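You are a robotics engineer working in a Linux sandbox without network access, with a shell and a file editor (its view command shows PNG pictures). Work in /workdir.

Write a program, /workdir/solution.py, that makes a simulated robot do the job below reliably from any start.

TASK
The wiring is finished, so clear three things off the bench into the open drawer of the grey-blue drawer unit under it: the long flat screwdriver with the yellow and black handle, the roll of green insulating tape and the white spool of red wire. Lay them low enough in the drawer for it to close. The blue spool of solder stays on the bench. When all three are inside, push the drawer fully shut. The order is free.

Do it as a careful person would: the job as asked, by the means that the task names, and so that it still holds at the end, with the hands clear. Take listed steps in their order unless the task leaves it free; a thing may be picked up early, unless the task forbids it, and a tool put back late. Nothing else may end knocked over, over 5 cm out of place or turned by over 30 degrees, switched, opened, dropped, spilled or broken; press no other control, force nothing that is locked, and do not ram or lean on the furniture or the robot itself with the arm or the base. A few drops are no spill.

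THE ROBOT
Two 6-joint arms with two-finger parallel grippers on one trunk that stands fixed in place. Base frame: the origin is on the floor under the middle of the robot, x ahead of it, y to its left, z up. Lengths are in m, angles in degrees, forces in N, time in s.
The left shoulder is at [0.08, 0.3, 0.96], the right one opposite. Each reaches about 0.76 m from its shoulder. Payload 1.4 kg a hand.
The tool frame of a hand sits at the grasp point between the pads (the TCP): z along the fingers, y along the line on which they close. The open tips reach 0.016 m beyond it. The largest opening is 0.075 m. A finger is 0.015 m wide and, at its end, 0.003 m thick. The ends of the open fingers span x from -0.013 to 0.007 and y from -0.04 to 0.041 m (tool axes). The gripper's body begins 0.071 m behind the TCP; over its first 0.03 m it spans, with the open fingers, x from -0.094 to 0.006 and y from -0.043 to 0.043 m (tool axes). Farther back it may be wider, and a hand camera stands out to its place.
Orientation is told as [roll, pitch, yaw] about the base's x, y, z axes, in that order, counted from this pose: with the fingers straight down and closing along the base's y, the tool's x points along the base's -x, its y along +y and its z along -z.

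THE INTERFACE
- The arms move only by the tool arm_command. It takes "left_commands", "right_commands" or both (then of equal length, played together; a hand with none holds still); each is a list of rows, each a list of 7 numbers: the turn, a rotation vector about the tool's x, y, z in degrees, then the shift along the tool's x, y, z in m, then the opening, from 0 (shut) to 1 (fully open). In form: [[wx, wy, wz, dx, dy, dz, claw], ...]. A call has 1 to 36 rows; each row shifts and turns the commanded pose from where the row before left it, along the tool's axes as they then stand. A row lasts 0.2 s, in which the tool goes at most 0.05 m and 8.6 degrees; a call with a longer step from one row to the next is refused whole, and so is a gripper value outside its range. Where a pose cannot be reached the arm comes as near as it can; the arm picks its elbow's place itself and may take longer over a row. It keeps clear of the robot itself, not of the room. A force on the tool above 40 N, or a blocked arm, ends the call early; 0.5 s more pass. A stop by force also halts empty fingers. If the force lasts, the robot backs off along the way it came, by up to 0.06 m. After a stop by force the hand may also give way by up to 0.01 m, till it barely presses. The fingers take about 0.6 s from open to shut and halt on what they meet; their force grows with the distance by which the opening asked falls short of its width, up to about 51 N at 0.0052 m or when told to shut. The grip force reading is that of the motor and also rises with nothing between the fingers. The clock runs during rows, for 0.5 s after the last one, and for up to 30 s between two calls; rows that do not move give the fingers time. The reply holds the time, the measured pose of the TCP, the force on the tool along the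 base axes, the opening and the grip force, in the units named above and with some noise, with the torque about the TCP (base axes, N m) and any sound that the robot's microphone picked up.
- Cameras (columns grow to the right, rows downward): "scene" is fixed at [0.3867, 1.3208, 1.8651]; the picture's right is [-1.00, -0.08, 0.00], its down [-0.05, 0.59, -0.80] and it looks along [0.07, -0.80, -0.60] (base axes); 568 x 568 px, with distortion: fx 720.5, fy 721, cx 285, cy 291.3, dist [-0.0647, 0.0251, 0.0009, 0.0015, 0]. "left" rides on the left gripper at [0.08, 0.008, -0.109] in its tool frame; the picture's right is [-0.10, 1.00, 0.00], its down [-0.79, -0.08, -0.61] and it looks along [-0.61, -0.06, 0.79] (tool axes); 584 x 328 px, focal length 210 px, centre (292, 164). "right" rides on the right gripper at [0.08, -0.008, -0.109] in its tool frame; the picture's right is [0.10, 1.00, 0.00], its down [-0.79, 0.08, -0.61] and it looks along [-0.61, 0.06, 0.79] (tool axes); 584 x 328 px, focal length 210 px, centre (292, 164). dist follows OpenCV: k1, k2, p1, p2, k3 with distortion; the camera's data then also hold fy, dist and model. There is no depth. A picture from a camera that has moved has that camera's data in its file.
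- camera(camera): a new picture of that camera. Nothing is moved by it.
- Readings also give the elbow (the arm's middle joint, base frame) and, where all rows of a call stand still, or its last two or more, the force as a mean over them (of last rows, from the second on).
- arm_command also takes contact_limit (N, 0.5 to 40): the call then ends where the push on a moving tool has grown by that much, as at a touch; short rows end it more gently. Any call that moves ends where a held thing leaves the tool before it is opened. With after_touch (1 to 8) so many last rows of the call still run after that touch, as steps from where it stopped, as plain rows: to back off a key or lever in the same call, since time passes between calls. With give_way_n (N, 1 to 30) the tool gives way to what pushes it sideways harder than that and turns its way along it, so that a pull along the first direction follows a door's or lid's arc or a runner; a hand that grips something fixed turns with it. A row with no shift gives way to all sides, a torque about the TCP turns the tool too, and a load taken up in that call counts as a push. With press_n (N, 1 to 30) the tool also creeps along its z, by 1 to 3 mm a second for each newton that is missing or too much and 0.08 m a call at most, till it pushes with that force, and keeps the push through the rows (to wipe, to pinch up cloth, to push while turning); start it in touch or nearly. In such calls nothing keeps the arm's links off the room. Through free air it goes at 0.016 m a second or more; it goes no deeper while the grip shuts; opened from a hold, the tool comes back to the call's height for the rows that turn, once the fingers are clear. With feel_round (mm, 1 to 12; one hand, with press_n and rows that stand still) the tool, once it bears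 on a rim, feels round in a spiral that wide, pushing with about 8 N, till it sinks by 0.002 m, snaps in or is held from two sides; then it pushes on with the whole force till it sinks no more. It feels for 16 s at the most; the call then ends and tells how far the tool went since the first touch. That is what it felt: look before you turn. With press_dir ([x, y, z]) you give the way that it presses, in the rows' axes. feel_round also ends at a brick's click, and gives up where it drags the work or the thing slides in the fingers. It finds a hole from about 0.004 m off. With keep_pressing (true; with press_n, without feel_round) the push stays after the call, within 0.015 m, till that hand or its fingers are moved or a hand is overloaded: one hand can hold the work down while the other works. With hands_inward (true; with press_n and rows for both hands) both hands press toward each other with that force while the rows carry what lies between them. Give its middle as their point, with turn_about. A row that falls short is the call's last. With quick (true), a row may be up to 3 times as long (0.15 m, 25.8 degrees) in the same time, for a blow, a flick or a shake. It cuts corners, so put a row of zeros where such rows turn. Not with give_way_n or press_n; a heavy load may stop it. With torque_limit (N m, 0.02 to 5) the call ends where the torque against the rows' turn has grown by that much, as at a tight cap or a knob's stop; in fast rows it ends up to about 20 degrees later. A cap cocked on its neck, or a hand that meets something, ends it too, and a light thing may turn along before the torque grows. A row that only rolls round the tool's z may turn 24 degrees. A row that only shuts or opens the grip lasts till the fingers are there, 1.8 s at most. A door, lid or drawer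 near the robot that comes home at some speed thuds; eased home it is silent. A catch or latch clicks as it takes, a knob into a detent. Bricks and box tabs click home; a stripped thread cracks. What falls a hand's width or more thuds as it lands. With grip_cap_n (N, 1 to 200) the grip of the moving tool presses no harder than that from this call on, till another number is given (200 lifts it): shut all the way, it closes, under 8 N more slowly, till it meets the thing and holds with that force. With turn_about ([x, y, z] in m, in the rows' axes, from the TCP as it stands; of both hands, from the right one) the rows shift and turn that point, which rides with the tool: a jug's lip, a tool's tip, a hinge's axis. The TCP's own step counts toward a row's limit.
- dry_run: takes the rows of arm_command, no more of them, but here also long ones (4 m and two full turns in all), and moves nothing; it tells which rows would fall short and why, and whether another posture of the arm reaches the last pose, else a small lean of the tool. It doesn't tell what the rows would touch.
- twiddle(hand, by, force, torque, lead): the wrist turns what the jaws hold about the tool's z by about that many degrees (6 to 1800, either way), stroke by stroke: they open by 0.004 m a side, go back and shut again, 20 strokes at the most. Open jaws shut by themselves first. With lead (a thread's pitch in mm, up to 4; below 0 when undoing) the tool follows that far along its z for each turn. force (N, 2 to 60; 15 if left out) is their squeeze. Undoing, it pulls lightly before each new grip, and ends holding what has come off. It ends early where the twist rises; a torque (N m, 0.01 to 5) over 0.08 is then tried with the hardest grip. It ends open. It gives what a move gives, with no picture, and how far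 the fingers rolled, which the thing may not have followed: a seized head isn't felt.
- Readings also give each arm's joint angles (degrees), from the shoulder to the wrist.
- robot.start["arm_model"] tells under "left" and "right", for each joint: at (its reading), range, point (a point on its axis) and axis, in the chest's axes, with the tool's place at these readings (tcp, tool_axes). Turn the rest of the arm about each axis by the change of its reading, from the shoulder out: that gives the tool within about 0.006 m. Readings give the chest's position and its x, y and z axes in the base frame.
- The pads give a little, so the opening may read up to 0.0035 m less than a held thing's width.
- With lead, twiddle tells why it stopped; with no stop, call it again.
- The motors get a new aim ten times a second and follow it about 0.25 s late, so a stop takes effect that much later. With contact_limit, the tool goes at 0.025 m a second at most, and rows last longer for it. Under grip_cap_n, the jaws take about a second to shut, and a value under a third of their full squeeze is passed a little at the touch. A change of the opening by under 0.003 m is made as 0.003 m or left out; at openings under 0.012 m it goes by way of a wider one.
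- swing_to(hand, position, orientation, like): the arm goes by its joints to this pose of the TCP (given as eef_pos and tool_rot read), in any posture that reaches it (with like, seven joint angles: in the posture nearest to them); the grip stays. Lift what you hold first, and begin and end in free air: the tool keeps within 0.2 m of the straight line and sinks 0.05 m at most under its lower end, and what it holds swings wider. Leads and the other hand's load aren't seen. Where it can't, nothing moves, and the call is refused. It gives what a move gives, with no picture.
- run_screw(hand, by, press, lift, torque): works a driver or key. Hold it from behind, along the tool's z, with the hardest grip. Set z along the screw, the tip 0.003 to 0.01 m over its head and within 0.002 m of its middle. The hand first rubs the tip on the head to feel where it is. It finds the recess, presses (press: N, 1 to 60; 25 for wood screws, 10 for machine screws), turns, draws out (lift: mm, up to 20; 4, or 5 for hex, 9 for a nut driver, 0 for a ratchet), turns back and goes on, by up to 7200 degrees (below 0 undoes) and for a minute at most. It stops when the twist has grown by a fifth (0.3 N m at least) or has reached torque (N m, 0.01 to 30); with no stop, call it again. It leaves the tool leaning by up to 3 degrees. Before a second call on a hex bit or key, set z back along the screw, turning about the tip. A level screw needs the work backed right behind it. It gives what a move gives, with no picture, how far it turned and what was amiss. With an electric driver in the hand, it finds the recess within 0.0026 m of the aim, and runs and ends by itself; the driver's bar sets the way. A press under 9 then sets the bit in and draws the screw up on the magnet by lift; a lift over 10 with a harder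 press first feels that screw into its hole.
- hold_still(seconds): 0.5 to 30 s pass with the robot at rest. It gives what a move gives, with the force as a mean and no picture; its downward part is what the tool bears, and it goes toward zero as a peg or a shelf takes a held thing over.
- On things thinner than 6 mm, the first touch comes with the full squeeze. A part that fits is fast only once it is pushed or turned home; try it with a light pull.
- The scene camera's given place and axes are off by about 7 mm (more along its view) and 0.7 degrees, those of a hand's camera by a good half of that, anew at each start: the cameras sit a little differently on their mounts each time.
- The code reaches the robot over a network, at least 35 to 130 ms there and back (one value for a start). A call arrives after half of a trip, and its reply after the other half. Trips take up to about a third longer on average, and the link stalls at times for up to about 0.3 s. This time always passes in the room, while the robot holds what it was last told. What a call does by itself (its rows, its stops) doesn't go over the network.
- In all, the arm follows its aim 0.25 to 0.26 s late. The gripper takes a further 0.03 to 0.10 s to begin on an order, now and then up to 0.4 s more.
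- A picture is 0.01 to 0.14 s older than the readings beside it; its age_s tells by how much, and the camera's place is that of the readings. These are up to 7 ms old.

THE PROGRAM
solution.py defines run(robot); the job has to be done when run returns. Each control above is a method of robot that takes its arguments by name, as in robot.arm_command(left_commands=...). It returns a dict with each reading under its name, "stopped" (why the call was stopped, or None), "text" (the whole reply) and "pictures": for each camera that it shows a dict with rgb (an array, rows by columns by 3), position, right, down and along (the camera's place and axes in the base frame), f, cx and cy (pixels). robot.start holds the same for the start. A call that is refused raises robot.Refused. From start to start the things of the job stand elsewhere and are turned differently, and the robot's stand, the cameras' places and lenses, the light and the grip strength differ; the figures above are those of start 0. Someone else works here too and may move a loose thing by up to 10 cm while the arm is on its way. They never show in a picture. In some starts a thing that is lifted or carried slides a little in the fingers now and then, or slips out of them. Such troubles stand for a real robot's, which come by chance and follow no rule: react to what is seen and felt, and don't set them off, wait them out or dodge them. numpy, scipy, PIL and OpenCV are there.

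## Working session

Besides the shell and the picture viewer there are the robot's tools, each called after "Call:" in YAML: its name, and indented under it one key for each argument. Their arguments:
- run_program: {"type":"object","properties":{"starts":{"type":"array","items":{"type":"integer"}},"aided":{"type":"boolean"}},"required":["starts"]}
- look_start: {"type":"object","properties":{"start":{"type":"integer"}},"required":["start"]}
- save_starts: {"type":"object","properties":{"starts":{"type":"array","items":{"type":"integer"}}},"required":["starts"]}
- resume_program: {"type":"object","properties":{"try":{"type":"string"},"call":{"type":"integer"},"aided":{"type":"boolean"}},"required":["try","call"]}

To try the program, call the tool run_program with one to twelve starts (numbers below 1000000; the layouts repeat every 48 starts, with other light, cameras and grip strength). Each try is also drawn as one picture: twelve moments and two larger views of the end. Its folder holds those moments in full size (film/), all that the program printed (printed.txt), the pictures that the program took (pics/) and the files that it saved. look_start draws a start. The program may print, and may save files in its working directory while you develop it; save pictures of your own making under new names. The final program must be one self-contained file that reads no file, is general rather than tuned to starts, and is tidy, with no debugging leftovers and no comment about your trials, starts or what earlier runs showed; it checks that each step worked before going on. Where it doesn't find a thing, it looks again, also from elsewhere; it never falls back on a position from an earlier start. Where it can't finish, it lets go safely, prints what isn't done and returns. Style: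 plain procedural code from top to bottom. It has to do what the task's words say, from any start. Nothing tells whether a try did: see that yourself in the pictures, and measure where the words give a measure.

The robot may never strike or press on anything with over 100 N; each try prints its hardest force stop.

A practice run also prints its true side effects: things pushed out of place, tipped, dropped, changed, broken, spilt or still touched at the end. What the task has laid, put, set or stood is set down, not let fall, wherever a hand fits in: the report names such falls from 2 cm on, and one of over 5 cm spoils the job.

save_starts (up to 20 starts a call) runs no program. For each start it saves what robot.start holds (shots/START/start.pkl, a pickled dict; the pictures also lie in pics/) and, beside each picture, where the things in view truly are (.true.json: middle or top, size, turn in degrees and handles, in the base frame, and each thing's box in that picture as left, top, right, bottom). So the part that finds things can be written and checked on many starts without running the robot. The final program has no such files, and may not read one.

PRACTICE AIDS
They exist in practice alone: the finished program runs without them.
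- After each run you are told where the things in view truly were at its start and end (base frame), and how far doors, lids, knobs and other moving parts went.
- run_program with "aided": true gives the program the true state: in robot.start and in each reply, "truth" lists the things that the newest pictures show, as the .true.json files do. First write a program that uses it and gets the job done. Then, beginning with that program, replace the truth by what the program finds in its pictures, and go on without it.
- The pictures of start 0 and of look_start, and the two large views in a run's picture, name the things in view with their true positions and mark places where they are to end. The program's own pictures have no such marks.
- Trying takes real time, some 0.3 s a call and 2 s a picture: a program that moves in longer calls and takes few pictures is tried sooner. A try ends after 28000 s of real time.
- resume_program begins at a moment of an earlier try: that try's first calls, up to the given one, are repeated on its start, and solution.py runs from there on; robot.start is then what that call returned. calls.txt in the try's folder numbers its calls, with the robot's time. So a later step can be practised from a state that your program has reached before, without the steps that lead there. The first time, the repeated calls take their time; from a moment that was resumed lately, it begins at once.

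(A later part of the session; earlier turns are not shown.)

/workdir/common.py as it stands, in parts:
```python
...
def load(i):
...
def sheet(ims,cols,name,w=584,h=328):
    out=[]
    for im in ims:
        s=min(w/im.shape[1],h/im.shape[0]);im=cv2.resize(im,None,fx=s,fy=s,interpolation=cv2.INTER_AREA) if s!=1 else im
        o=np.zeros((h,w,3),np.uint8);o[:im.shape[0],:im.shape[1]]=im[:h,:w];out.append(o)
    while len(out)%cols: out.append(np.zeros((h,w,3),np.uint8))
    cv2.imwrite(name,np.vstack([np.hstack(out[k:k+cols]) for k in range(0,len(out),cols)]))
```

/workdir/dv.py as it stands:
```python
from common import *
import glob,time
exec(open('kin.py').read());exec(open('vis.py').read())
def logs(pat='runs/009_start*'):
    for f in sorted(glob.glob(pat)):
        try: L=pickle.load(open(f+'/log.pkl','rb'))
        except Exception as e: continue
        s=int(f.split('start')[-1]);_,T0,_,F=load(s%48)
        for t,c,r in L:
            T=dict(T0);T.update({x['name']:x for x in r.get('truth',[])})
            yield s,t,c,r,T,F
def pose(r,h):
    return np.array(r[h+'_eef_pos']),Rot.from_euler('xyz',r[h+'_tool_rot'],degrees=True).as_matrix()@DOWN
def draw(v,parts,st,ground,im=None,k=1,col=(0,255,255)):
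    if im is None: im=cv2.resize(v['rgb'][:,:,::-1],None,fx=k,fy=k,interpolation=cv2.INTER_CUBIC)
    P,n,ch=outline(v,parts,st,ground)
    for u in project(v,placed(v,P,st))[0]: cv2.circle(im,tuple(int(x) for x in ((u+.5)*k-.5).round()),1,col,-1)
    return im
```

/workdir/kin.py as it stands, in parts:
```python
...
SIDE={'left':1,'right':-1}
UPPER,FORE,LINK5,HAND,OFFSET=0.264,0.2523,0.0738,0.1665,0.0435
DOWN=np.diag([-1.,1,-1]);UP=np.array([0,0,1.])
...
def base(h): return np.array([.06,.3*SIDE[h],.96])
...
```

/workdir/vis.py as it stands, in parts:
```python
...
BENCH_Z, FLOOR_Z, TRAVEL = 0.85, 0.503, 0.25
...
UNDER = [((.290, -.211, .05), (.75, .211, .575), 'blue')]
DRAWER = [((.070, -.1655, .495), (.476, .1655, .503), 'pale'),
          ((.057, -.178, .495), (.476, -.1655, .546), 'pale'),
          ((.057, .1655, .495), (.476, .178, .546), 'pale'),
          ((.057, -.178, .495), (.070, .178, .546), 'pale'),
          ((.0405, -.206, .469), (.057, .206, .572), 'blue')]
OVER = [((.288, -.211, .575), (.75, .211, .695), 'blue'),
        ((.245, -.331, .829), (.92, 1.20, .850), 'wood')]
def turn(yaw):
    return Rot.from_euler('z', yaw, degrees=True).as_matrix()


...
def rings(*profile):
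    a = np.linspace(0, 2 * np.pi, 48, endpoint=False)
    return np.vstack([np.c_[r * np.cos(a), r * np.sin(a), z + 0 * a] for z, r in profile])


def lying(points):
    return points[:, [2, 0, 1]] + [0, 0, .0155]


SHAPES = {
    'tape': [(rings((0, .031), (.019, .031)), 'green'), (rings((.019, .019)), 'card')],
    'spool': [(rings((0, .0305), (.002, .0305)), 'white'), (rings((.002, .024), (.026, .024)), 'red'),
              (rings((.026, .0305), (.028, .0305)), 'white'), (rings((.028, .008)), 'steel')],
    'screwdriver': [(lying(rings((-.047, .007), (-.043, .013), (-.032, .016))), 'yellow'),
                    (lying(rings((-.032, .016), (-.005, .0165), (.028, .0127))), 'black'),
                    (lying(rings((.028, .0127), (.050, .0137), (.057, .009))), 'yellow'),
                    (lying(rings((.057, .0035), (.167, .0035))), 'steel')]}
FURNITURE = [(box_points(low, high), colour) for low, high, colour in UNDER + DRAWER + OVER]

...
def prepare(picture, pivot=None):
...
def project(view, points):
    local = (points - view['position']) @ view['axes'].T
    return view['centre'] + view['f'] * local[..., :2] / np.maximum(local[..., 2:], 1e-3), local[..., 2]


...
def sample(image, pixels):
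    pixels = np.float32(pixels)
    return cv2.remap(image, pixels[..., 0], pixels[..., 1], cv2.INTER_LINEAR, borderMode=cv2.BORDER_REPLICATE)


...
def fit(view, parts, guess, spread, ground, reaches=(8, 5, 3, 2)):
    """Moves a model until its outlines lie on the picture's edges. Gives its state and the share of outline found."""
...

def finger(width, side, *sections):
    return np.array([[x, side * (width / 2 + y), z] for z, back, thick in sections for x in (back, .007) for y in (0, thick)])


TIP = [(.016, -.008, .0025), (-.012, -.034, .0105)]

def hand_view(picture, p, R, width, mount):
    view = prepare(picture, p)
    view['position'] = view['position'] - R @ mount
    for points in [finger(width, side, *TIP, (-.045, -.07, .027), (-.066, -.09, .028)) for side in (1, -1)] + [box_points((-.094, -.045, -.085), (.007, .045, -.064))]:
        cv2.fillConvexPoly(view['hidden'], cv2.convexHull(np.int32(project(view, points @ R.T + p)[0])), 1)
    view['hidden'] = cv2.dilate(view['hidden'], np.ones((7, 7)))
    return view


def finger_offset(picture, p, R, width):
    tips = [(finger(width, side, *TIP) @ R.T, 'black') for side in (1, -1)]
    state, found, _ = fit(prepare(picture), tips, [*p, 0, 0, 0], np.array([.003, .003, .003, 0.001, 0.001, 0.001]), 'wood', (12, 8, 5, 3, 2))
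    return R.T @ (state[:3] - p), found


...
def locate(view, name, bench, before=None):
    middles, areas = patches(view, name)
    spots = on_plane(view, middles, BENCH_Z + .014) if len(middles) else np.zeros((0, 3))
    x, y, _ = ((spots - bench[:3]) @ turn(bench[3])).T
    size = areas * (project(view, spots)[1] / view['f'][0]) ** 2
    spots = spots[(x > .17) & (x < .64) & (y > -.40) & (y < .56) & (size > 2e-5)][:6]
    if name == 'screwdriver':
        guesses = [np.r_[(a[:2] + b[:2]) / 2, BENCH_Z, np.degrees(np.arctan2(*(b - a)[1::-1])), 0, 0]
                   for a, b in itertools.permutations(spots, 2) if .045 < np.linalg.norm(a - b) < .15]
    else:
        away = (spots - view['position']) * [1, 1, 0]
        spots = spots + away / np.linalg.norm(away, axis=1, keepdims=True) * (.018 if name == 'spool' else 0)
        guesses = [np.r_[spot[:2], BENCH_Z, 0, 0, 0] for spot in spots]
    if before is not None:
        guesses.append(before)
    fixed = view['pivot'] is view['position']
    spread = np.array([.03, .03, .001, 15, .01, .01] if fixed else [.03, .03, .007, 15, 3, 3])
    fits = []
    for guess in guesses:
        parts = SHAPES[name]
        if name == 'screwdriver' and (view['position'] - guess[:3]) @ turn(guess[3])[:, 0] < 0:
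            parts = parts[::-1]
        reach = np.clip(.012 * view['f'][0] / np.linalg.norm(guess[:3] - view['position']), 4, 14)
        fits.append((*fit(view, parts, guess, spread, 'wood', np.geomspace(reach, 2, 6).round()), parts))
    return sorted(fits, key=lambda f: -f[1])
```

View /workdir/pics/a.jpg

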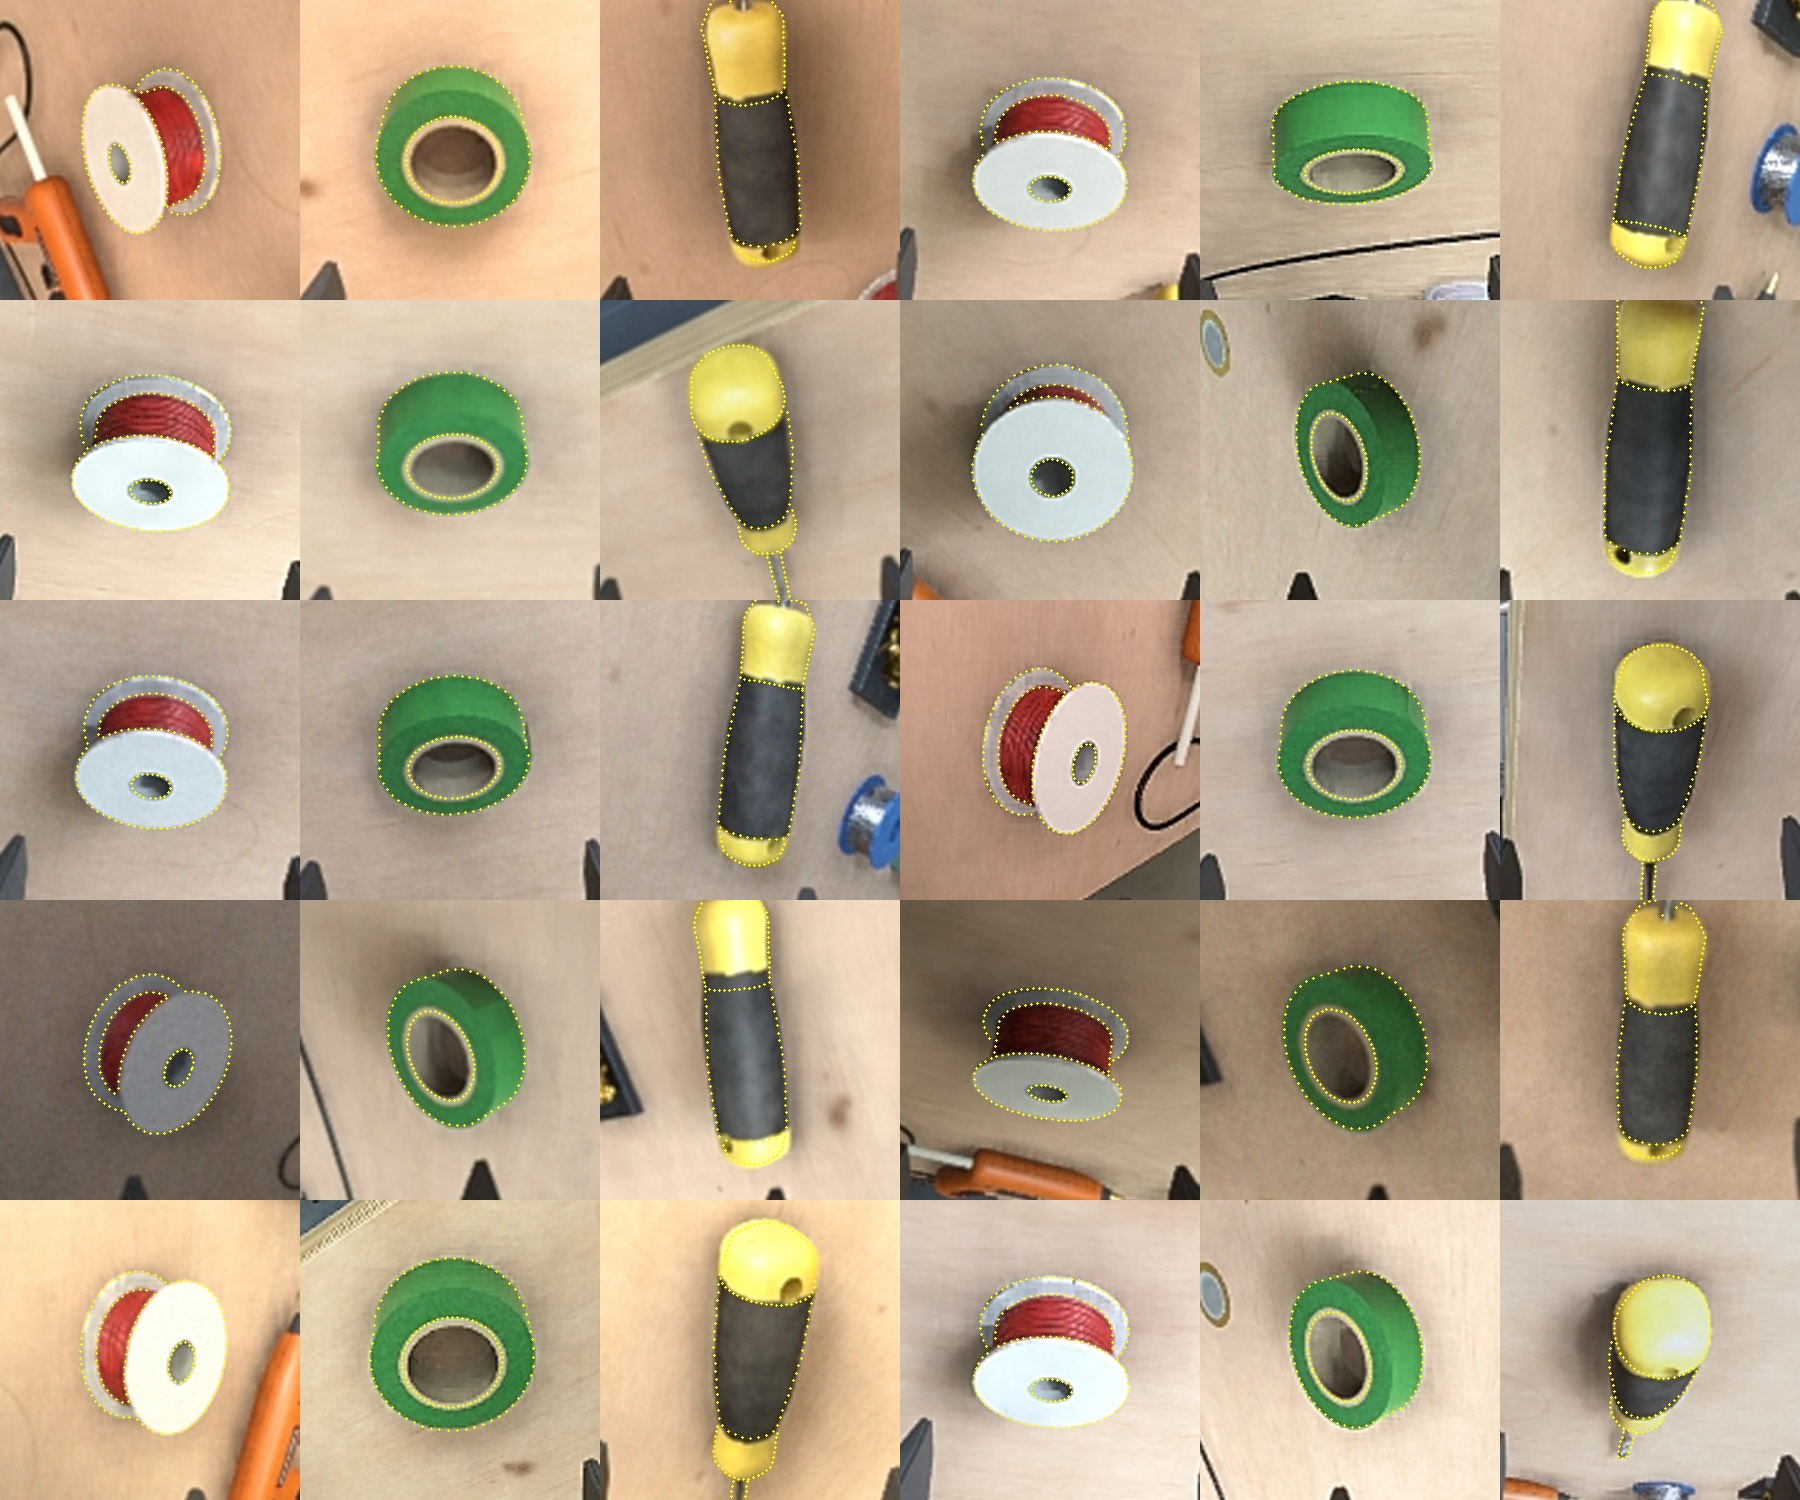

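```bash
cd /workdir; cat > t6.py <<'E'
from dv import *
import dv
N={'tape':'insulating tape','spool':'spool of red wire','screwdriver':'flat screwdriver'}
D={n:[] for n in N};FD=[]
for s,t,c,r,T,F in logs():
    if t in('drawer','bench','scene'): continue
    b=np.r_[F[0],np.degrees(np.arctan2(F[1][1,0],F[1][0,0])),0,0]
    p,R=pose(r['reading'],c);w=r['reading'][c+'_width'];v=hand_view(r['pictures'][c],p,R,w,np.zeros(3));n={'spo':'spool','ins':'tape','fla':'screwdriver'}[t[:3]]
    if w>.05 and t[-1]=='9': FD.append((prepare(r['pictures'][c]),p,R,w))
    o=locate(v,n,b)
    tr=T[N[n]];c0=np.array(tr['handles'][0] if 'handles' in tr else tr['centre']);c0[2]=.85
    if o: D[n].append((v,o[0][0],o[0][3] is not SHAPES[n],c0,tr['yaw']))
def tune(f,x,steps,rounds=3):
    x=np.array(x,float);best=f(x)
    for k in range(rounds):
        for i in range(len(x)):
            for sg in (1,-1):
                while True:
                    y=x.copy();y[i]+=sg*steps[i];s=f(y)
                    if s>best+1e-4: x,best=y,s
                    else: break
        print(x.round(4).tolist(),round(best,3))
    f(x,True);return x
def ev(n,parts,show):
    o=[]
    for v,st,rev,c0,yaw in D[n]:
        g=st.copy();g[2]=.85;g[4:]=0
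        s,f,k=fit(v,parts[::-1] if rev else parts,st,np.array([.03,.03,.02,15,4,4]),'wood',(4,3,2));o.append([f,*((s[:3]-c0)@turn(yaw)*1000),*s[4:]])
    o=np.array(o)
    if show: print(n,o.mean(0).round(2),o.std(0).round(2))
    return o[:,0].mean()-.01*abs(o[:,3].mean())*(n=='screwdriver')
tune(lambda x,s=0:ev('tape',[(rings((0,.031),(x[0],.031)),'green'),(rings((x[0],x[1])),'card')],s),[.019,.0215],[.0005,.0005],1)
ev('spool',SHAPES['spool'],1)
def sd(x):
    return [(lying(rings((x[0],x[1]),(x[2],x[3]),(x[4],x[5]))),'yellow'),(lying(rings((x[4],x[5]),(x[6],x[7]),(x[8],x[9]))),'black'),(lying(rings((x[8],x[9]),(x[10],x[11]),(x[12],x[13]))),'yellow'),(lying(rings((x[12],x[14]),(.167,x[14]))),'steel')]
tune(lambda x,s=0:ev('screwdriver',sd(x),s),[-.047,.007,-.043,.013,-.032,.016,-.005,.0165,.028,.0127,.05,.0137,.057,.009,.0035],[.001,.001,.001,.0005,.001,.0005,.004,.0005,.001,.0005,.002,.0005,.001,.001,.0003],3)
def fe(x,show=0):
    o=[]
    for v,p,R,w in FD:
        tips=[(np.array([[xx,sg*(w/2+y),z] for z,back,y0,y1 in ((.016,x[0],x[1],x[2]),(-.012,x[3],x[4],x[5])) for xx in (back,x[6]) for y in (y0,y1)])@R.T,'black') for sg in (1,-1)]
        s,f,_=fit(v,tips,[*p,0,0,0],np.array([.003,.003,.003,.001,.001,.001]),'wood',(12,8,5,3,2));o.append([f,*(R.T@(s[:3]-p)*1000)])
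    o=np.array(o)
    if show: print(o.mean(0).round(2),o.std(0).round(2))
    return o[:,0].mean()-.02*np.linalg.norm(o[:,1:].mean(0))
tune(fe,[-.008,.001,.003,-.034,.001,.009,.007],[.002,.0003,.0003,.005,.0003,.0005,.001],3)
E
time python t6.py
```

```text
[0.02, 0.0215] 0.968
tape [ 0.97  0.08  2.55 -2.05 -0.14  0.85] [0.01 4.7  4.4  6.08 1.14 2.17]
spool [ 0.98  0.98  1.4   0.32 -0.62  1.66] [0.02 5.24 3.51 2.97 2.22 1.4 ]
[-0.048, 0.008, -0.046, 0.015, -0.033, 0.0165, 0.015, 0.0165, 0.03, 0.0127, 0.052, 0.0142, 0.057, 0.009, 0.0032] 0.817
[-0.047, 0.008, -0.046, 0.015, -0.033, 0.0165, 0.015, 0.0165, 0.03, 0.0127, 0.052, 0.0142, 0.057, 0.009, 0.0032] 0.819
[-0.047, 0.008, -0.046, 0.015, -0.033, 0.0165, 0.015, 0.0165, 0.03, 0.0127, 0.052, 0.0142, 0.057, 0.009, 0.0032] 0.819
screwdriver [ 0.82 10.21  0.04 -0.02 -0.1   0.42] [0.07 7.01 3.05 9.44 4.55 3.31]
[-0.002, 0.0007, 0.0024, -0.029, 0.001, 0.0085, 0.007] 0.575
[-0.006, 0.0007, 0.0027, -0.029, 0.0013, 0.0085, 0.007] 0.59
[-0.006, 0.0007, 0.0027, -0.029, 0.0013, 0.0085, 0.007] 0.59
[ 0.6  -0.09 -0.48 -0.02] [0.06 3.13 2.53 2.57]
real	0m26.514s
user	0m26.441s
sys	0m0.380s
```

```bash
cd /workdir; python - <<'E'
s=open('t6.py').read()
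a=s.index("tune(lambda x,s=0:ev('tape'");s=s[:a]
s=s.replace("s,f,k=fit(v,parts[::-1] if rev else parts,st,np.array([.03,.03,.02,15,4,4]),'wood',(4,3,2));o.append([f,*((s[:3]-c0)@turn(yaw)*1000),*s[4:]])",
"g=np.r_[c0,yaw,0,0];s,f,k=fit(v,parts[::-1] if rev else parts,g,np.array([.03,.03,.007,15,3,3]),'wood',(14,10,7,4,3,2));o.append([f,*((s[:3]-c0)@turn(yaw)*1000),*(np.r_[s[4:],0]@turn(yaw))[:2]])")
s=s.replace("return o[:,0].mean()-.01*abs(o[:,3].mean())*(n=='screwdriver')","return o[:,0].mean()-.015*np.sqrt((o[:,1:]**2).mean(0)).sum()")
s+='''
def sd(x):
    L=lambda *p:lying(rings(*p))@Rot.from_euler('y',x[15],degrees=True).as_matrix().T+[0,0,x[16]]
    return [(L((x[0],x[1]),(x[2],x[3]),(x[4],x[5])),'yellow'),(L((x[4],x[5]),(x[6],x[7]),(x[8],x[9])),'black'),(L((x[8],x[9]),(x[10],x[11]),(x[12],x[13])),'yellow'),(L((x[12],x[14]),(.167,x[14])),'steel')]
for pitch in (0,2,4):
  for sh in (0,.004,.008):
    x=np.array([-0.047, 0.008, -0.046, 0.015, -0.033, 0.0165, 0.005, 0.0165, 0.03, 0.0127, 0.052, 0.0142, 0.057, 0.009, 0.0032,pitch,0]);x[[0,2,4,6,8,10,12]]+=sh
    print(pitch,sh,end=' ');ev('screwdriver',sd(x),1)
x=np.array([-0.047, 0.008, -0.046, 0.015, -0.033, 0.0165, 0.005, 0.0165, 0.03, 0.0127, 0.052, 0.0142, 0.057, 0.009, 0.0032,2,0]);x[[0,2,4,6,8,10,12]]+=.004
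tune(lambda x,s=0:ev('screwdriver',sd(x),s),x,[.001,.001,.001,.0005,.001,.0005,.004,.0005,.001,.0005,.002,.0005,.001,.001,.0003,1,.001],3)
'''
open('t7.py','w').write(s)
E
time python t7.py
```

```text
0 0 screwdriver [ 0.8   8.56  0.09  0.96  0.03 -3.47] [0.06 6.47 3.06 7.6  1.13 1.55]
0 0.004 screwdriver [ 0.79  4.54  0.11  0.94  0.02 -3.43] [0.06 6.47 3.09 7.57 1.12 1.58]
0 0.008 screwdriver [ 0.8   0.59  0.15  0.94  0.02 -3.48] [0.06 6.48 3.12 7.58 1.13 1.59]
2 0 screwdriver [ 0.8   5.9   0.14  0.42  0.05 -2.04] [0.06 6.59 3.12 7.74 1.13 1.45]
2 0.004 screwdriver [ 0.8   1.92  0.2   0.55  0.06 -2.04] [0.06 6.57 3.13 7.73 1.13 1.47]
2 0.008 screwdriver [ 0.8  -2.04  0.24  0.67  0.06 -2.08] [0.07 6.56 3.16 7.74 1.14 1.46]
4 0 screwdriver [ 0.81  3.24  0.17 -0.    0.04 -0.62] [0.07 6.58 3.23 7.91 1.14 1.35]
4 0.004 screwdriver [ 0.81 -0.69  0.23  0.26  0.04 -0.65] [0.07 6.57 3.2  7.92 1.15 1.34]
4 0.008 screwdriver [ 0.81 -4.65  0.3   0.52  0.05 -0.69] [0.07 6.57 3.2  7.92 1.16 1.33]
[-0.042, 0.008, -0.042, 0.015, -0.029, 0.0165, 0.009, 0.0165, 0.035, 0.0127, 0.054, 0.0137, 0.059, 0.01, 0.0032, 2.0, 0.001] 0.53
[-0.042, 0.008, -0.042, 0.015, -0.029, 0.017, 0.009, 0.0165, 0.035, 0.0127, 0.054, 0.0137, 0.059, 0.009, 0.0032, 2.0, 0.001] 0.531
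[-0.042, 0.008, -0.042, 0.015, -0.029, 0.017, 0.009, 0.0165, 0.035, 0.0127, 0.054, 0.0137, 0.059, 0.009, 0.0032, 2.0, 0.001] 0.531
screwdriver [ 0.83  0.81  0.61  0.26  0.1  -0.32] [0.07 6.12 2.96 7.62 1.04 1.77]
real	0m35.279s
user	0m35.028s
sys	0m0.446s
```

```bash
cd /workdir; python - <<'E'
s=open('vis.py').read()
s=s.replace("""def lying(points):
    return points[:, [2, 0, 1]] + [0, 0, .0155]""","""def lying(*profile):
    return rings(*profile)[:, [2, 0, 1]] @ Rot.from_euler('y', -4, degrees=True).as_matrix() + [0, 0, .016]""")
a=s.index("SHAPES = {");b=s.index("FURNITURE = [")
s=s[:a]+"""SHAPES = {
    'tape': [(rings((0, .031), (.0195, .031)), 'green'), (rings((.0195, .0215)), 'card')],
    'spool': [(rings((0, .0305), (.002, .0305)), 'white'), (rings((.002, .024), (.026, .024)), 'red'),
              (rings((.026, .0305), (.028, .0305)), 'white'), (rings((.028, .008)), 'steel')],
    'screwdriver': [(lying((-.043, .008), (-.041, .015), (-.029, .0168)), 'yellow'),
                    (lying((-.029, .0168), (.009, .0165), (.035, .0127)), 'black'),
                    (lying((.035, .0127), (.055, .014), (.060, .009)), 'yellow'),
                    (lying((.060, .0032), (.167, .0032)), 'steel')]}
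"""+s[b:]
a=s.index("def finger(");b=s.index("def hand_view")
s=s[:a]+"""def finger(width, side, sections):
    return np.array([[x, side * (width / 2 + y), z] for z, back, *faces in sections for x in (back, .007) for y in faces])


FINGER = [(.016, -.006, .0007, .0027), (-.012, -.029, .0013, .0085), (-.045, -.07, .002, .027), (-.066, -.09, .002, .028)]


"""+s[b:]
s=s.replace("finger(width, side, *TIP, (-.045, -.07, .027), (-.066, -.09, .028))","finger(width, side, FINGER)").replace("finger(width, side, *TIP)","finger(width, side, FINGER[:2])")
open('vis.py','w').write(s)
E
cat > t8.py <<'E'
from dv import *
N={'tape':'insulating tape','spool':'spool of red wire','screwdriver':'flat screwdriver'}
ims=[];good={n:[] for n in N};sec={n:[] for n in N}
for s in range(48):
    d,T,B,F=load(s);b=np.r_[F[0],np.degrees(np.arctan2(F[1][1,0],F[1][0,0])),0,0]
    v=prepare(d['pictures']['scene'])
    for n in N:
        o=locate(v,n,b);tr=T[N[n]];c0=np.array(tr['handles'][0] if 'handles' in tr else tr['centre']);c0[2]=.85
        ok=lambda st:np.linalg.norm(st[:3]-c0)<.06 and (n!='screwdriver' or abs((st[3]-tr['yaw']+180)%360-180)<20)
        sec[n]+=[x[1] for x in o if not ok(x[0])]
        if o and ok(o[0][0]): good[n].append(o[0][1])
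        if not o or not ok(o[0][0]) or o[0][1]<.55:
            u=project(v,c0)[0].astype(int);x0=np.clip(u[0]-50,0,468);y0=np.clip(u[1]-50,0,468)
            im=draw(v,o[0][3],o[0][0],'wood',k=3) if o else cv2.resize(v['rgb'][:,:,::-1],None,fx=3,fy=3)
            im=im[y0*3:y0*3+300,x0*3:x0*3+300].copy();cv2.putText(im,f'{s} {n} {o[0][1] if o else 0:.2f}',(5,20),0,.6,(0,0,255),2);ims.append(im)
for n in N: print(n,len(good[n]),np.sort(good[n])[:6].round(2),'wrong',np.sort(sec[n])[::-1][:6].round(2))
sheet(ims,6,'pics/a.jpg',300,300)
E
python t8.py
```

```text
tape 47 [0.4  0.44 0.73 0.76 0.77 0.78] wrong [0.52 0.52]
spool 45 [0.4  0.65 0.65 0.69 0.76 0.8 ] wrong []
screwdriver 38 [0.21 0.39 0.5  0.5  0.51 0.51] wrong [0.54 0.53 0.47 0.45 0.45 0.43]
```

View /workdir/pics/a.jpg

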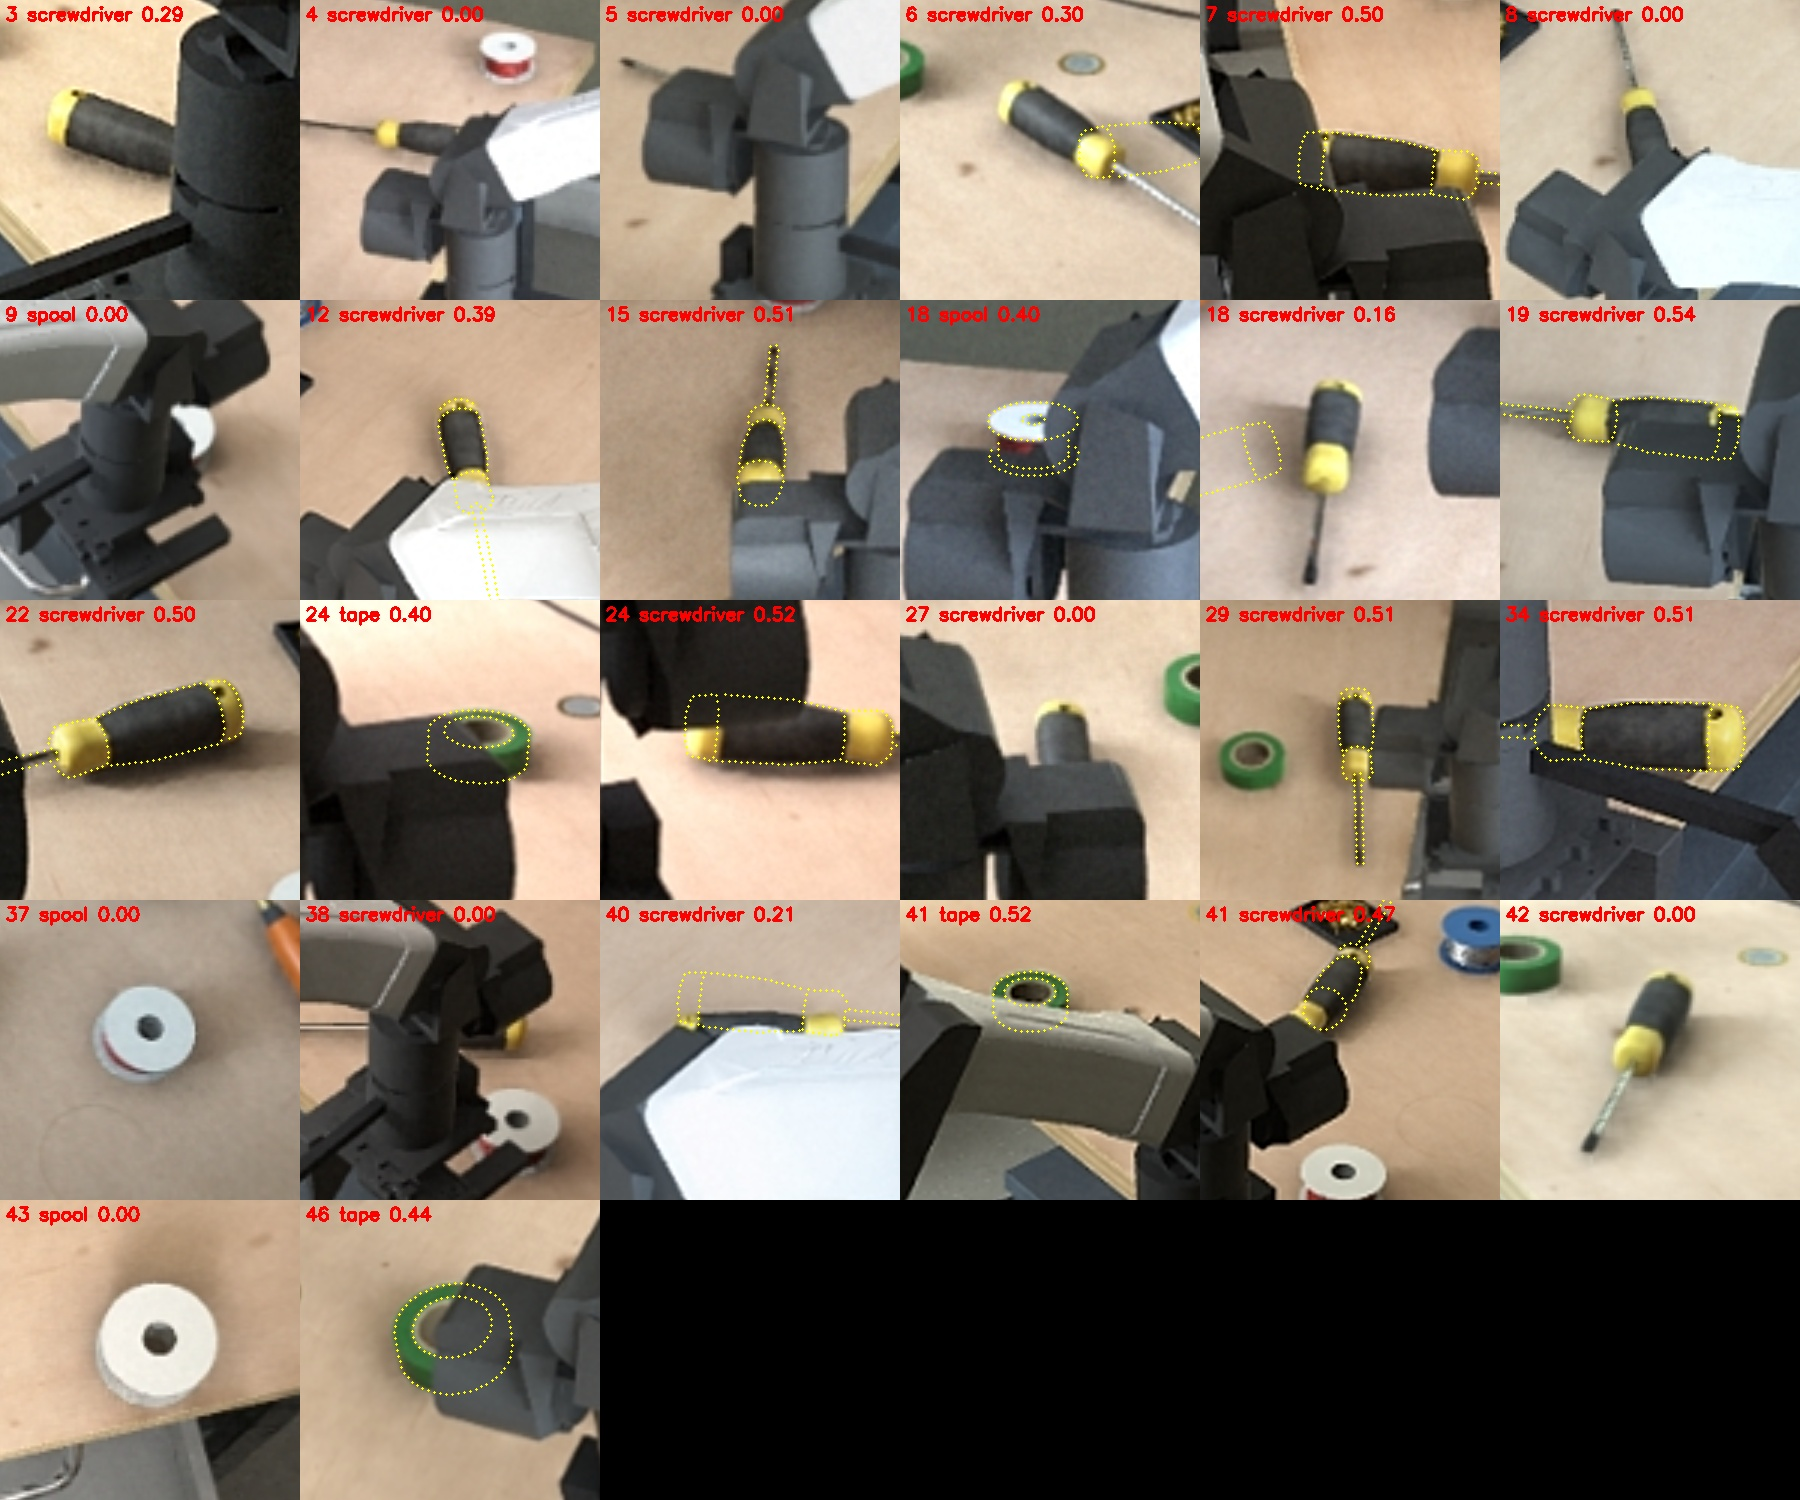

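```bash
cd /workdir; python - <<'E'
s=open('vis.py').read()
a=s.index("    if name == 'screwdriver':\n        guesses");b=s.index("    if before is not None")
s=s[:a]+"""    guesses = []
    for spot in spots:
        if name == 'screwdriver':
            yaws = np.arange(0, 360, 6)
            ways = turn(yaws)[:, :, 0]
            grip = project(view, spot + ways[:, None] * np.linspace(.025, .06, 8)[:, None])[0]
            k = (sample(view['tones'], grip)[..., 0] + sample(view['hidden'], grip)).sum(1).argmin()
            guesses += [np.r_[(spot + .038 * ways[k])[:2], BENCH_Z, yaws[k], 0, 0],
                        np.r_[(spot + .047 * ways[k])[:2], BENCH_Z, yaws[k] - 180, 0, 0]]
        else:
            away = (spot - view['position'])[:2]
            guesses.append(np.r_[spot[:2] + away / np.linalg.norm(away) * (.018 if name == 'spool' else 0), BENCH_Z, 0, 0, 0])
"""+s[b:]
s=s.replace("return Rot.from_euler('z', yaw, degrees=True).as_matrix()","return Rot.from_rotvec(np.multiply.outer(yaw, UP), degrees=True).as_matrix()")
open('vis.py','w').write(s)
E
python t8.py; python t5.py | grep -o '[0-9]* [a-z 0-9]* screw[^|]*' | cut -c1-70 | awk '{printf "%s | ", $0; if (NR%2==0) print ""}'
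```

```text
tape 47 [0.4  0.44 0.73 0.76 0.77 0.78] wrong [0.52 0.52]
spool 45 [0.4  0.65 0.65 0.69 0.76 0.8 ] wrong []
screwdriver 38 [0.39 0.45 0.49 0.49 0.5  0.51] wrong [0.52 0.5  0.47 0.46 0.45 0.45]
 1 scene screw [ 2. -6. -0.] 0 [0. 0.] 0.78 [np.float32(0.77), np.floa | 1 flat 9 screw [ 1. -4. -9.] 3 [ 1. -0.] 0.82 [np.float32(0.81), np.fl | 
 1 flat 5 screw [  1.  -2. -10.] 3 [1. 1.] 0.82 [np.float32(0.82), np. |  10 scene screw [ 2. -9. -0.] -1 [-0. -0.] 0.7 [np.float32(0.69), np.f | 
10 flat far screw [-0. -0. 10.] -2 [-1.  2.] 0.85 [np.float32(0.82), n |  10 flat over screw [ 0. -1. 11.] 0 [-2.  1.] 0.82 [np.float32(0.32),  | 
 11 scene screw [-9. 14.  0.] -1 [ 0. -0.] 0.8 [np.float32(0.8), np.fl | 11 flat 9 screw [ 4. -3. -9.] -1 [-1. -2.] 0.85 [np.float32(0.84), np. | 
 11 flat 5 screw [ 2. -3. -9.] -1 [-1. -3.] 0.81 [np.float32(0.81), np |  15 scene screw [-9. 27. -0.] -1 [-0. -0.] 0.68 [np.float32(0.68), np. | 
15 flat 9 screw [  0.  -5. -11.] -1 [ 1. -1.] 0.86 [np.float32(0.86),  |  15 flat 5 screw [  1.  -8. -11.] -1 [ 0. -1.] 0.86 [np.float32(0.84), | 
 18 scene screw [11.  2. -0.] 0 [-0. -0.] 0.59 [np.float32(0.36), np.f | 18 flat far screw [ 6. -6.  6.] -1 [-4.  1.] 0.9 [np.float32(0.82), np | 
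 18 flat over screw [ 6. -3.  8.] -1 [-3. -0.] 0.88 [np.float32(0.82), |  20 scene screw [-11. -16.  -0.] 1 [ 0. -0.] 0.67 [np.float32(0.62), n | 
20 flat 9 screw [ 3. -5.  2.] 1 [0. 0.] 0.89 [np.float32(0.89), np.flo |  20 flat 5 screw [ 2. -5.  1.] 1 [0. 0.] 0.86 [np.float32(0.85), np.fl | 
 25 scene screw [-23.  16.  -0.] 1 [-0.  0.] 0.67 [np.float32(0.67), n | 25 flat far screw [ 3. -7.  9.] -4 [2. 2.] 0.84 [np.float32(0.37), np. | 
 25 flat over screw [ 1. -7. 11.] -3 [1. 1.] 0.85 [np.float32(0.26), n |  29 scene screw [  0. -15.  -0.] -1 [-0. -0.] 0.58 [np.float32(0.57),  | 
29 flat 9 screw [ -0. -10.   3.] -3 [1. 0.] 0.86 [np.float32(0.85), np |  29 flat 5 screw [ -2. -10.   3.] -3 [1. 0.] 0.8 [np.float32(0.77), np | 
 3 scene screw [-17.   5.  -0.] -1 [ 0. -0.] 0.74 [np.float32(0.29), n | 3 flat 9 screw [-8.  7.  3.] 4 [-0.  1.] 0.73 [np.float32(0.72), np.fl | 
 3 flat 5 screw [-7.  6.  3.] 4 [0. 0.] 0.74 [np.float32(0.72), np.flo |  4 scene screw [19.  8.  0.] -3 [ 0. -0.] 0.66 [np.float32(0.62), np.f | 
4 flat 9 screw [-4.  7. -0.] 0 [-0.  1.] 0.63 [np.float32(0.63), np.fl |  4 flat 5 screw [-3.  5. -0.] -1 [-0.  2.] 0.62 [np.float32(0.5)] | 
```

```bash
cd /workdir; cat > plan.py <<'E'


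def axes(pose):
    """Tool axes for poses (x, y, z, heading, bank, tilt). Tilt leans the fingers toward the heading."""
    return Rot.from_euler('ZXY', (pose[..., 3:] * [1, 1, -1]).reshape(-1, 3), degrees=True).as_matrix().reshape(pose.shape[:-1] + (3, 3)) @ DOWN


def wrap(angle):
    return (angle + 180) % 360 - 180


def arm(hand, pose):
    """Room left in the joints (degrees, below 0 when out of reach) and balls (x, y, z, radius) round wrist and forearm."""
    R = axes(pose)
    x, y, z = np.moveaxis(R, -1, 0)
    hub = pose[..., :3] - HAND * z - OFFSET * x
    span = hub - base(hand)
    out = span * [1, 1, 0] / np.linalg.norm(span[..., :2], axis=-1, keepdims=True)
    pitch = np.arctan2((z * out).sum(-1), -z[..., 2])[..., None]
    motor = out * np.cos(pitch) + UP * np.sin(pitch)
    wrist = hub - LINK5 * (out * np.sin(pitch) - UP * np.cos(pitch))
    r, h = ((wrist - base(hand)) * out).sum(-1) - .02, wrist[..., 2] - base(hand)[2]
    bend = np.arccos(np.clip((r * r + h * h - UPPER ** 2 - FORE ** 2) / (2 * UPPER * FORE), -1, 1))
    lean = np.arctan2(r, h) - np.arctan2(FORE * np.sin(bend), UPPER + FORE * np.cos(bend))
    elbow = base(hand) + (.02 + UPPER * np.sin(lean))[..., None] * out + UPPER * np.cos(lean)[..., None] * UP
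    roll = np.arctan2((y * motor).sum(-1), -(x * motor).sum(-1))
    swing = np.arctan2(out[..., 1], out[..., 0])
    bend, lean, pitch, roll, swing = np.degrees([bend, lean, pitch[..., 0], roll, swing])
    room = np.min([bend - 34, 145 - bend, 110 - lean, 110 - abs(roll), 110 - abs(swing), 82 - abs(166.25 - pitch - lean - bend)], axis=0)
    balls = [hub + .03 * motor, hub + .063 * motor, (hub + wrist) / 2] + [wrist + k * (elbow - wrist) for k in (0, .2, .4, .6, .8, 1)]
    return room, np.insert(np.stack(balls, -2), 3, .036, axis=-1)


def gripper(width):
    """Balls (x, y, z, radius) in the tool's frame that cover the fingers, the gripper's body and its camera."""
    lines = [((-.0435, 0, -.105, .032), (-.0435, 0, -.17, .032), 3), ((0, 0, -.145, .009), (.06, 0, -.125, .009), 3), ((.087, 0, -.118, .024),) * 2 + (1,)]
    for side in (1, -1):
        tip, root = side * (width / 2 + .002), side * (width / 2 + .023)
        lines += [((.004, tip, .013, .003), (.002, root, -.06, .006), 5), ((-.005, tip, .013, .003), (-.085, root, -.06, .006), 5),
                  ((-.02, root, -.06, .006), (-.06, root, -.06, .006), 2), ((-.012, side * .028, -.085, .018), (-.078, side * .028, -.085, .018), 3)]
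    return np.vstack([np.linspace(*line) for line in lines])


def block(origin, yaw, low, high, rounding=0):
    middle = np.add(low, high) / 2
    return np.r_[origin[:3] + turn(yaw) @ middle, yaw, high - middle - [rounding, rounding, 0], rounding]


def thing_blocks(name, state):
    if name == 'screwdriver':
        return [block(state, state[3], (-.044, -.017, 0), (.06, .017, .032), .005), block(state, state[3], (.06, -.004, 0), (.168, .004, .016))]
    return [block(state, 0, (-.031, -.031, 0), (.031, .031, HEIGHT[name]), .031)]


def thing_balls(name):
    if name == 'screwdriver':
        return np.vstack([np.linspace((-.028, 0, .016, .016), (.045, 0, .014, .014), 4), np.linspace((.08, 0, .01, .004), (.164, 0, .004, .004), 5)])
    return np.insert(rings((HEIGHT[name] / 2, .022))[::6], 3, .0095, axis=1)


HEIGHT = {'tape': .019, 'spool': .028, 'screwdriver': .031}
WIDTH = {'tape': .062, 'spool': .061, 'screwdriver': .032}
HANDLES = [((.244, -.085, .619), (.29, .085, .633)), ((-.006, -.085, .513), (.041, .085, .527))]
BACK_OF_BENCH = ((.56, -.331, .85), (.92, 1.2, .90))


def obstacles(world, but=None, tops=False):
    bench = world['bench']
    boxes = [box[:2] for box in UNDER + DRAWER[0 if tops else 1:] + OVER[:2 if tops else 1]] + HANDLES + [BACK_OF_BENCH]
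    blocks = [block(bench, bench[3], *box) for box in boxes]
    blocks += [block(np.zeros(3), 0, (-.075, -.44, .78), (.16, .44, .85)), block(np.zeros(3), 0, (-.1, -.1, 0), (.1, .1, .8), .1)]
    return blocks + [b for name, state in world['things'].items() if name != but for b in thing_blocks(name, state)]


def gap(balls, blocks):
    """Least distance from each set of balls to any of the blocks."""
    x, y, z, radius = np.moveaxis(np.float32(balls), -1, 0)
    least = np.full(x.shape, 1, np.float32)
    for cx, cy, cz, yaw, hx, hy, hz, rounding in np.float32(blocks):
        c, s = np.cos(np.radians(yaw)), np.sin(np.radians(yaw))
        u, v = abs((x - cx) * c + (y - cy) * s) - hx, abs((y - cy) * c - (x - cx) * s) - hy
        flat = np.hypot(np.maximum(u, 0), np.maximum(v, 0)) + np.minimum(np.maximum(u, v), 0) - rounding
        w = abs(z - cz) - hz
        least = np.minimum(least, np.hypot(np.maximum(flat, 0), np.maximum(w, 0)) + np.minimum(np.maximum(flat, w), 0))
    return (least - radius).min(-1)


def carried(pose, balls):
    """Balls that are given in the tool's frame, at these poses."""
    spots = pose[..., None, :3] + balls[..., :3] @ np.swapaxes(axes(pose), -1, -2)
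    return np.concatenate([spots, np.broadcast_to(balls[..., 3:], spots.shape[:-1] + (1,))], -1)


def clearance(world, hand, pose, width, but):
    """Least gap between the arm and the room at each pose (-1 when out of reach). Far from the tips it is counted smaller."""
    room, links = arm(hand, pose)
    balls = np.concatenate([carried(pose, gripper(width)), links], -2)[room > 0]
    lever = np.linalg.norm(balls[..., :3] - pose[room > 0][:, None, :3], axis=-1)
    balls[..., 3] += .06 * np.minimum(lever, .15)
    result = np.full(room.shape, -1.)
    result[room > 0] = np.minimum(gap(balls, obstacles(world, but)), gap(balls[:, lever.max(0, initial=0) > .05], obstacles(world, but, True)[:9]) if len(balls) else 0)
    return result


def grid(*values):
    return np.stack(np.meshgrid(*values, indexing='ij'), -1).reshape(-1, len(values)).astype(float)


def holding(name, state, angles):
    """Poses at which the fingers, turned by these angles, stand round a thing."""
    pose = np.concatenate([np.broadcast_to(state[..., :3], angles.shape), angles], -1)
    pose[..., 2] += .019
    if name == 'screwdriver':
        pose[..., :3] += .012 * turn(state[..., 3])[..., 0]
    pose[..., :3] -= .006 * np.sin(np.radians(angles[..., 2:])) * turn(angles[..., 0])[..., 0]
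    return pose


def backed(pose, distance):
    return np.concatenate([pose[..., :3] - distance * axes(pose)[..., 2], pose[..., 3:]], -1)


def to_room(world, points):
    return world['bench'][:3] + points @ turn(world['bench'][3]).T


def to_bench(world, points):
    return (points - world['bench'][:3]) @ turn(world['bench'][3])


def line(a, b, count):
    return np.linspace(a, b, count, axis=-2)
E
cat > p1.py <<'E'
from dv import *
exec(open('plan.py').read())
N={'tape':'insulating tape','spool':'spool of red wire','screwdriver':'flat screwdriver'}
def true_world(s):
    d,T,B,F=load(s);b=np.r_[F[0],np.degrees(np.arctan2(F[1][1,0],F[1][0,0])),0,0]
    th={}
    for n in N:
        tr=T[N[n]];c0=np.array(tr['handles'][0] if 'handles' in tr else tr['centre']);th[n]=np.r_[c0[:2],.85,tr['yaw'],0,0]
    return dict(bench=b,things=th)
if __name__=='__main__':
  seen=set()
  for s in range(48):
    w=true_world(s);key=tuple(w['bench'][:4].round(2))
    if key in seen: continue
    seen.add(key)
    if not (key[3] or key[:2] in[(.22,.03),(.23,.03),(.32,-.12),(.33,-.12),(.22,-.12),(.23,-.12),(.28,-.02),(.32,.03),(.33,.03)]): continue
    w['things']={}
    print('start',s,key)
    for hand in SIDE:
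        G=grid([.13,.16,.19,.22],[-.11,0,.11],np.arange(-110,111,10),np.arange(0,46,5))
        st=to_room(w,np.c_[G[:,:2],0*G[:,0]+FLOOR_Z]);P=holding('spool',st,np.c_[G[:,2],0*G[:,0],G[:,3]])
        c=clearance(w,hand,P,.075,None)
        for Y in (-.11,0,.11):
            o=[]
            for tilt in (10,20,30,40):
                m=(G[:,1]==Y)&(G[:,3]==tilt);k=np.flatnonzero(m)[c[m].argmax()]
                o.append(f'{c[k]*1000:4.0f} X{G[k,0]:.2f} h{G[k,2]-key[3]:4.0f}' if c[k]>-1 else ' '*16)
            if any(x.strip() for x in o): print('  ',hand[0],f'{Y:5.2f}',' | '.join(o))
E
python p1.py
```

```text
start 0 (np.float64(0.28), np.float64(-0.02), np.float64(0.0), np.float64(0.0))
   l -0.11                  |                  |  -15 X0.13 h -40 |    8 X0.16 h -70
   l  0.00   21 X0.13 h   0 |   23 X0.16 h-100 |   16 X0.13 h   0 |   -2 X0.13 h   0
   l  0.11   22 X0.16 h-100 |   22 X0.16 h-100 |   16 X0.16 h  70 |   10 X0.16 h -90
   r -0.11   22 X0.16 h 100 |   22 X0.16 h 100 |   16 X0.16 h -70 |   10 X0.16 h  90
   r  0.00   22 X0.16 h 100 |   23 X0.16 h 100 |   16 X0.13 h   0 |   -2 X0.13 h   0
   r  0.11                  |                  |   16 X0.16 h  70 |   21 X0.16 h  90
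start 1 (np.float64(0.32), np.float64(0.14), np.float64(0.0), np.float64(45.0))
   l -0.11    7 X0.13 h  45 |   15 X0.16 h -95 |   24 X0.16 h -95 |   21 X0.16 h-105
   l  0.00   22 X0.16 h-105 |   26 X0.16 h-105 |   18 X0.16 h-115 |   10 X0.13 h-125
   l  0.11   22 X0.16 h-105 |   18 X0.16 h-105 |   14 X0.16 h -95 |   10 X0.16 h -95
start 6 (np.float64(0.28), np.float64(0.11), np.float64(0.0), np.float64(45.0))
   l -0.11    5 X0.19 h -95 |   15 X0.16 h -95 |   24 X0.16 h -85 |   21 X0.16 h-105
   l  0.00   22 X0.16 h-105 |   26 X0.16 h-105 |   21 X0.16 h-115 |   10 X0.13 h-125
   l  0.11   22 X0.16 h-105 |   18 X0.16 h-105 |   14 X0.16 h -95 |   10 X0.16 h -95
   r -0.11                  |                  |                  |   -2 X0.13 h  -5
start 9 (np.float64(0.22), np.float64(-0.12), np.float64(0.0), np.float64(0.0))
   l  0.00                  |   -1 X0.13 h -60 |   16 X0.13 h   0 |   -2 X0.13 h   0
   l  0.11   22 X0.16 h-100 |   22 X0.16 h-100 |   14 X0.16 h-100 |   10 X0.16 h -90
   r -0.11   21 X0.16 h 100 |   18 X0.16 h 100 |   16 X0.16 h -70 |   10 X0.16 h  90
   r  0.00   22 X0.16 h 100 |   23 X0.16 h 100 |   16 X0.13 h   0 |   -2 X0.13 h   0
   r  0.11    9 X0.16 h  90 |   18 X0.16 h  90 |   27 X0.16 h  90 |   21 X0.16 h  90
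start 15 (np.float64(0.29), np.float64(0.18), np.float64(0.0), np.float64(-45.0))
   l -0.11   20 X0.16 h  95 |   18 X0.16 h  95 |   14 X0.16 h  95 |   10 X0.16 h  85
   l  0.00   21 X0.16 h  95 |   18 X0.16 h  95 |   15 X0.13 h  -5 |   -2 X0.13 h   5
   l  0.11    8 X0.16 h -65 |   15 X0.16 h  85 |   24 X0.16 h  85 |   21 X0.16 h  85
   r -0.11   22 X0.16 h  95 |   18 X0.16 h 105 |   14 X0.16 h  95 |   10 X0.16 h  95
   r  0.00                  |   26 X0.16 h 105 |   20 X0.16 h 115 |   13 X0.13 h 135
start 30 (np.float64(0.32), np.float64(-0.12), np.float64(0.0), np.float64(0.0))
   l  0.00                  |                  |                  |   -6 X0.13 h -30
   l  0.11                  |    1 X0.13 h  10 |    5 X0.13 h-100 |   10 X0.16 h -90
   r -0.11   20 X0.16 h 100 |   17 X0.16 h 100 |   16 X0.16 h -70 |   10 X0.16 h  90
   r  0.00   22 X0.16 h 100 |   21 X0.16 h 100 |   16 X0.13 h   0 |   -2 X0.13 h   0
   r  0.11                  |    5 X0.13 h 100 |   27 X0.16 h  90 |   21 X0.16 h  90
start 42 (np.float64(0.28), np.float64(0.18), np.float64(0.0), np.float64(45.0))
   l -0.11    7 X0.13 h  45 |   15 X0.16 h -95 |   24 X0.16 h -95 |   21 X0.16 h-105
   l  0.00   22 X0.16 h-105 |   26 X0.16 h-105 |   15 X0.13 h  -5 |    4 X0.13 h-125
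   l  0.11   22 X0.16 h-105 |   18 X0.16 h-105 |   14 X0.16 h -95 |   10 X0.16 h -95
```

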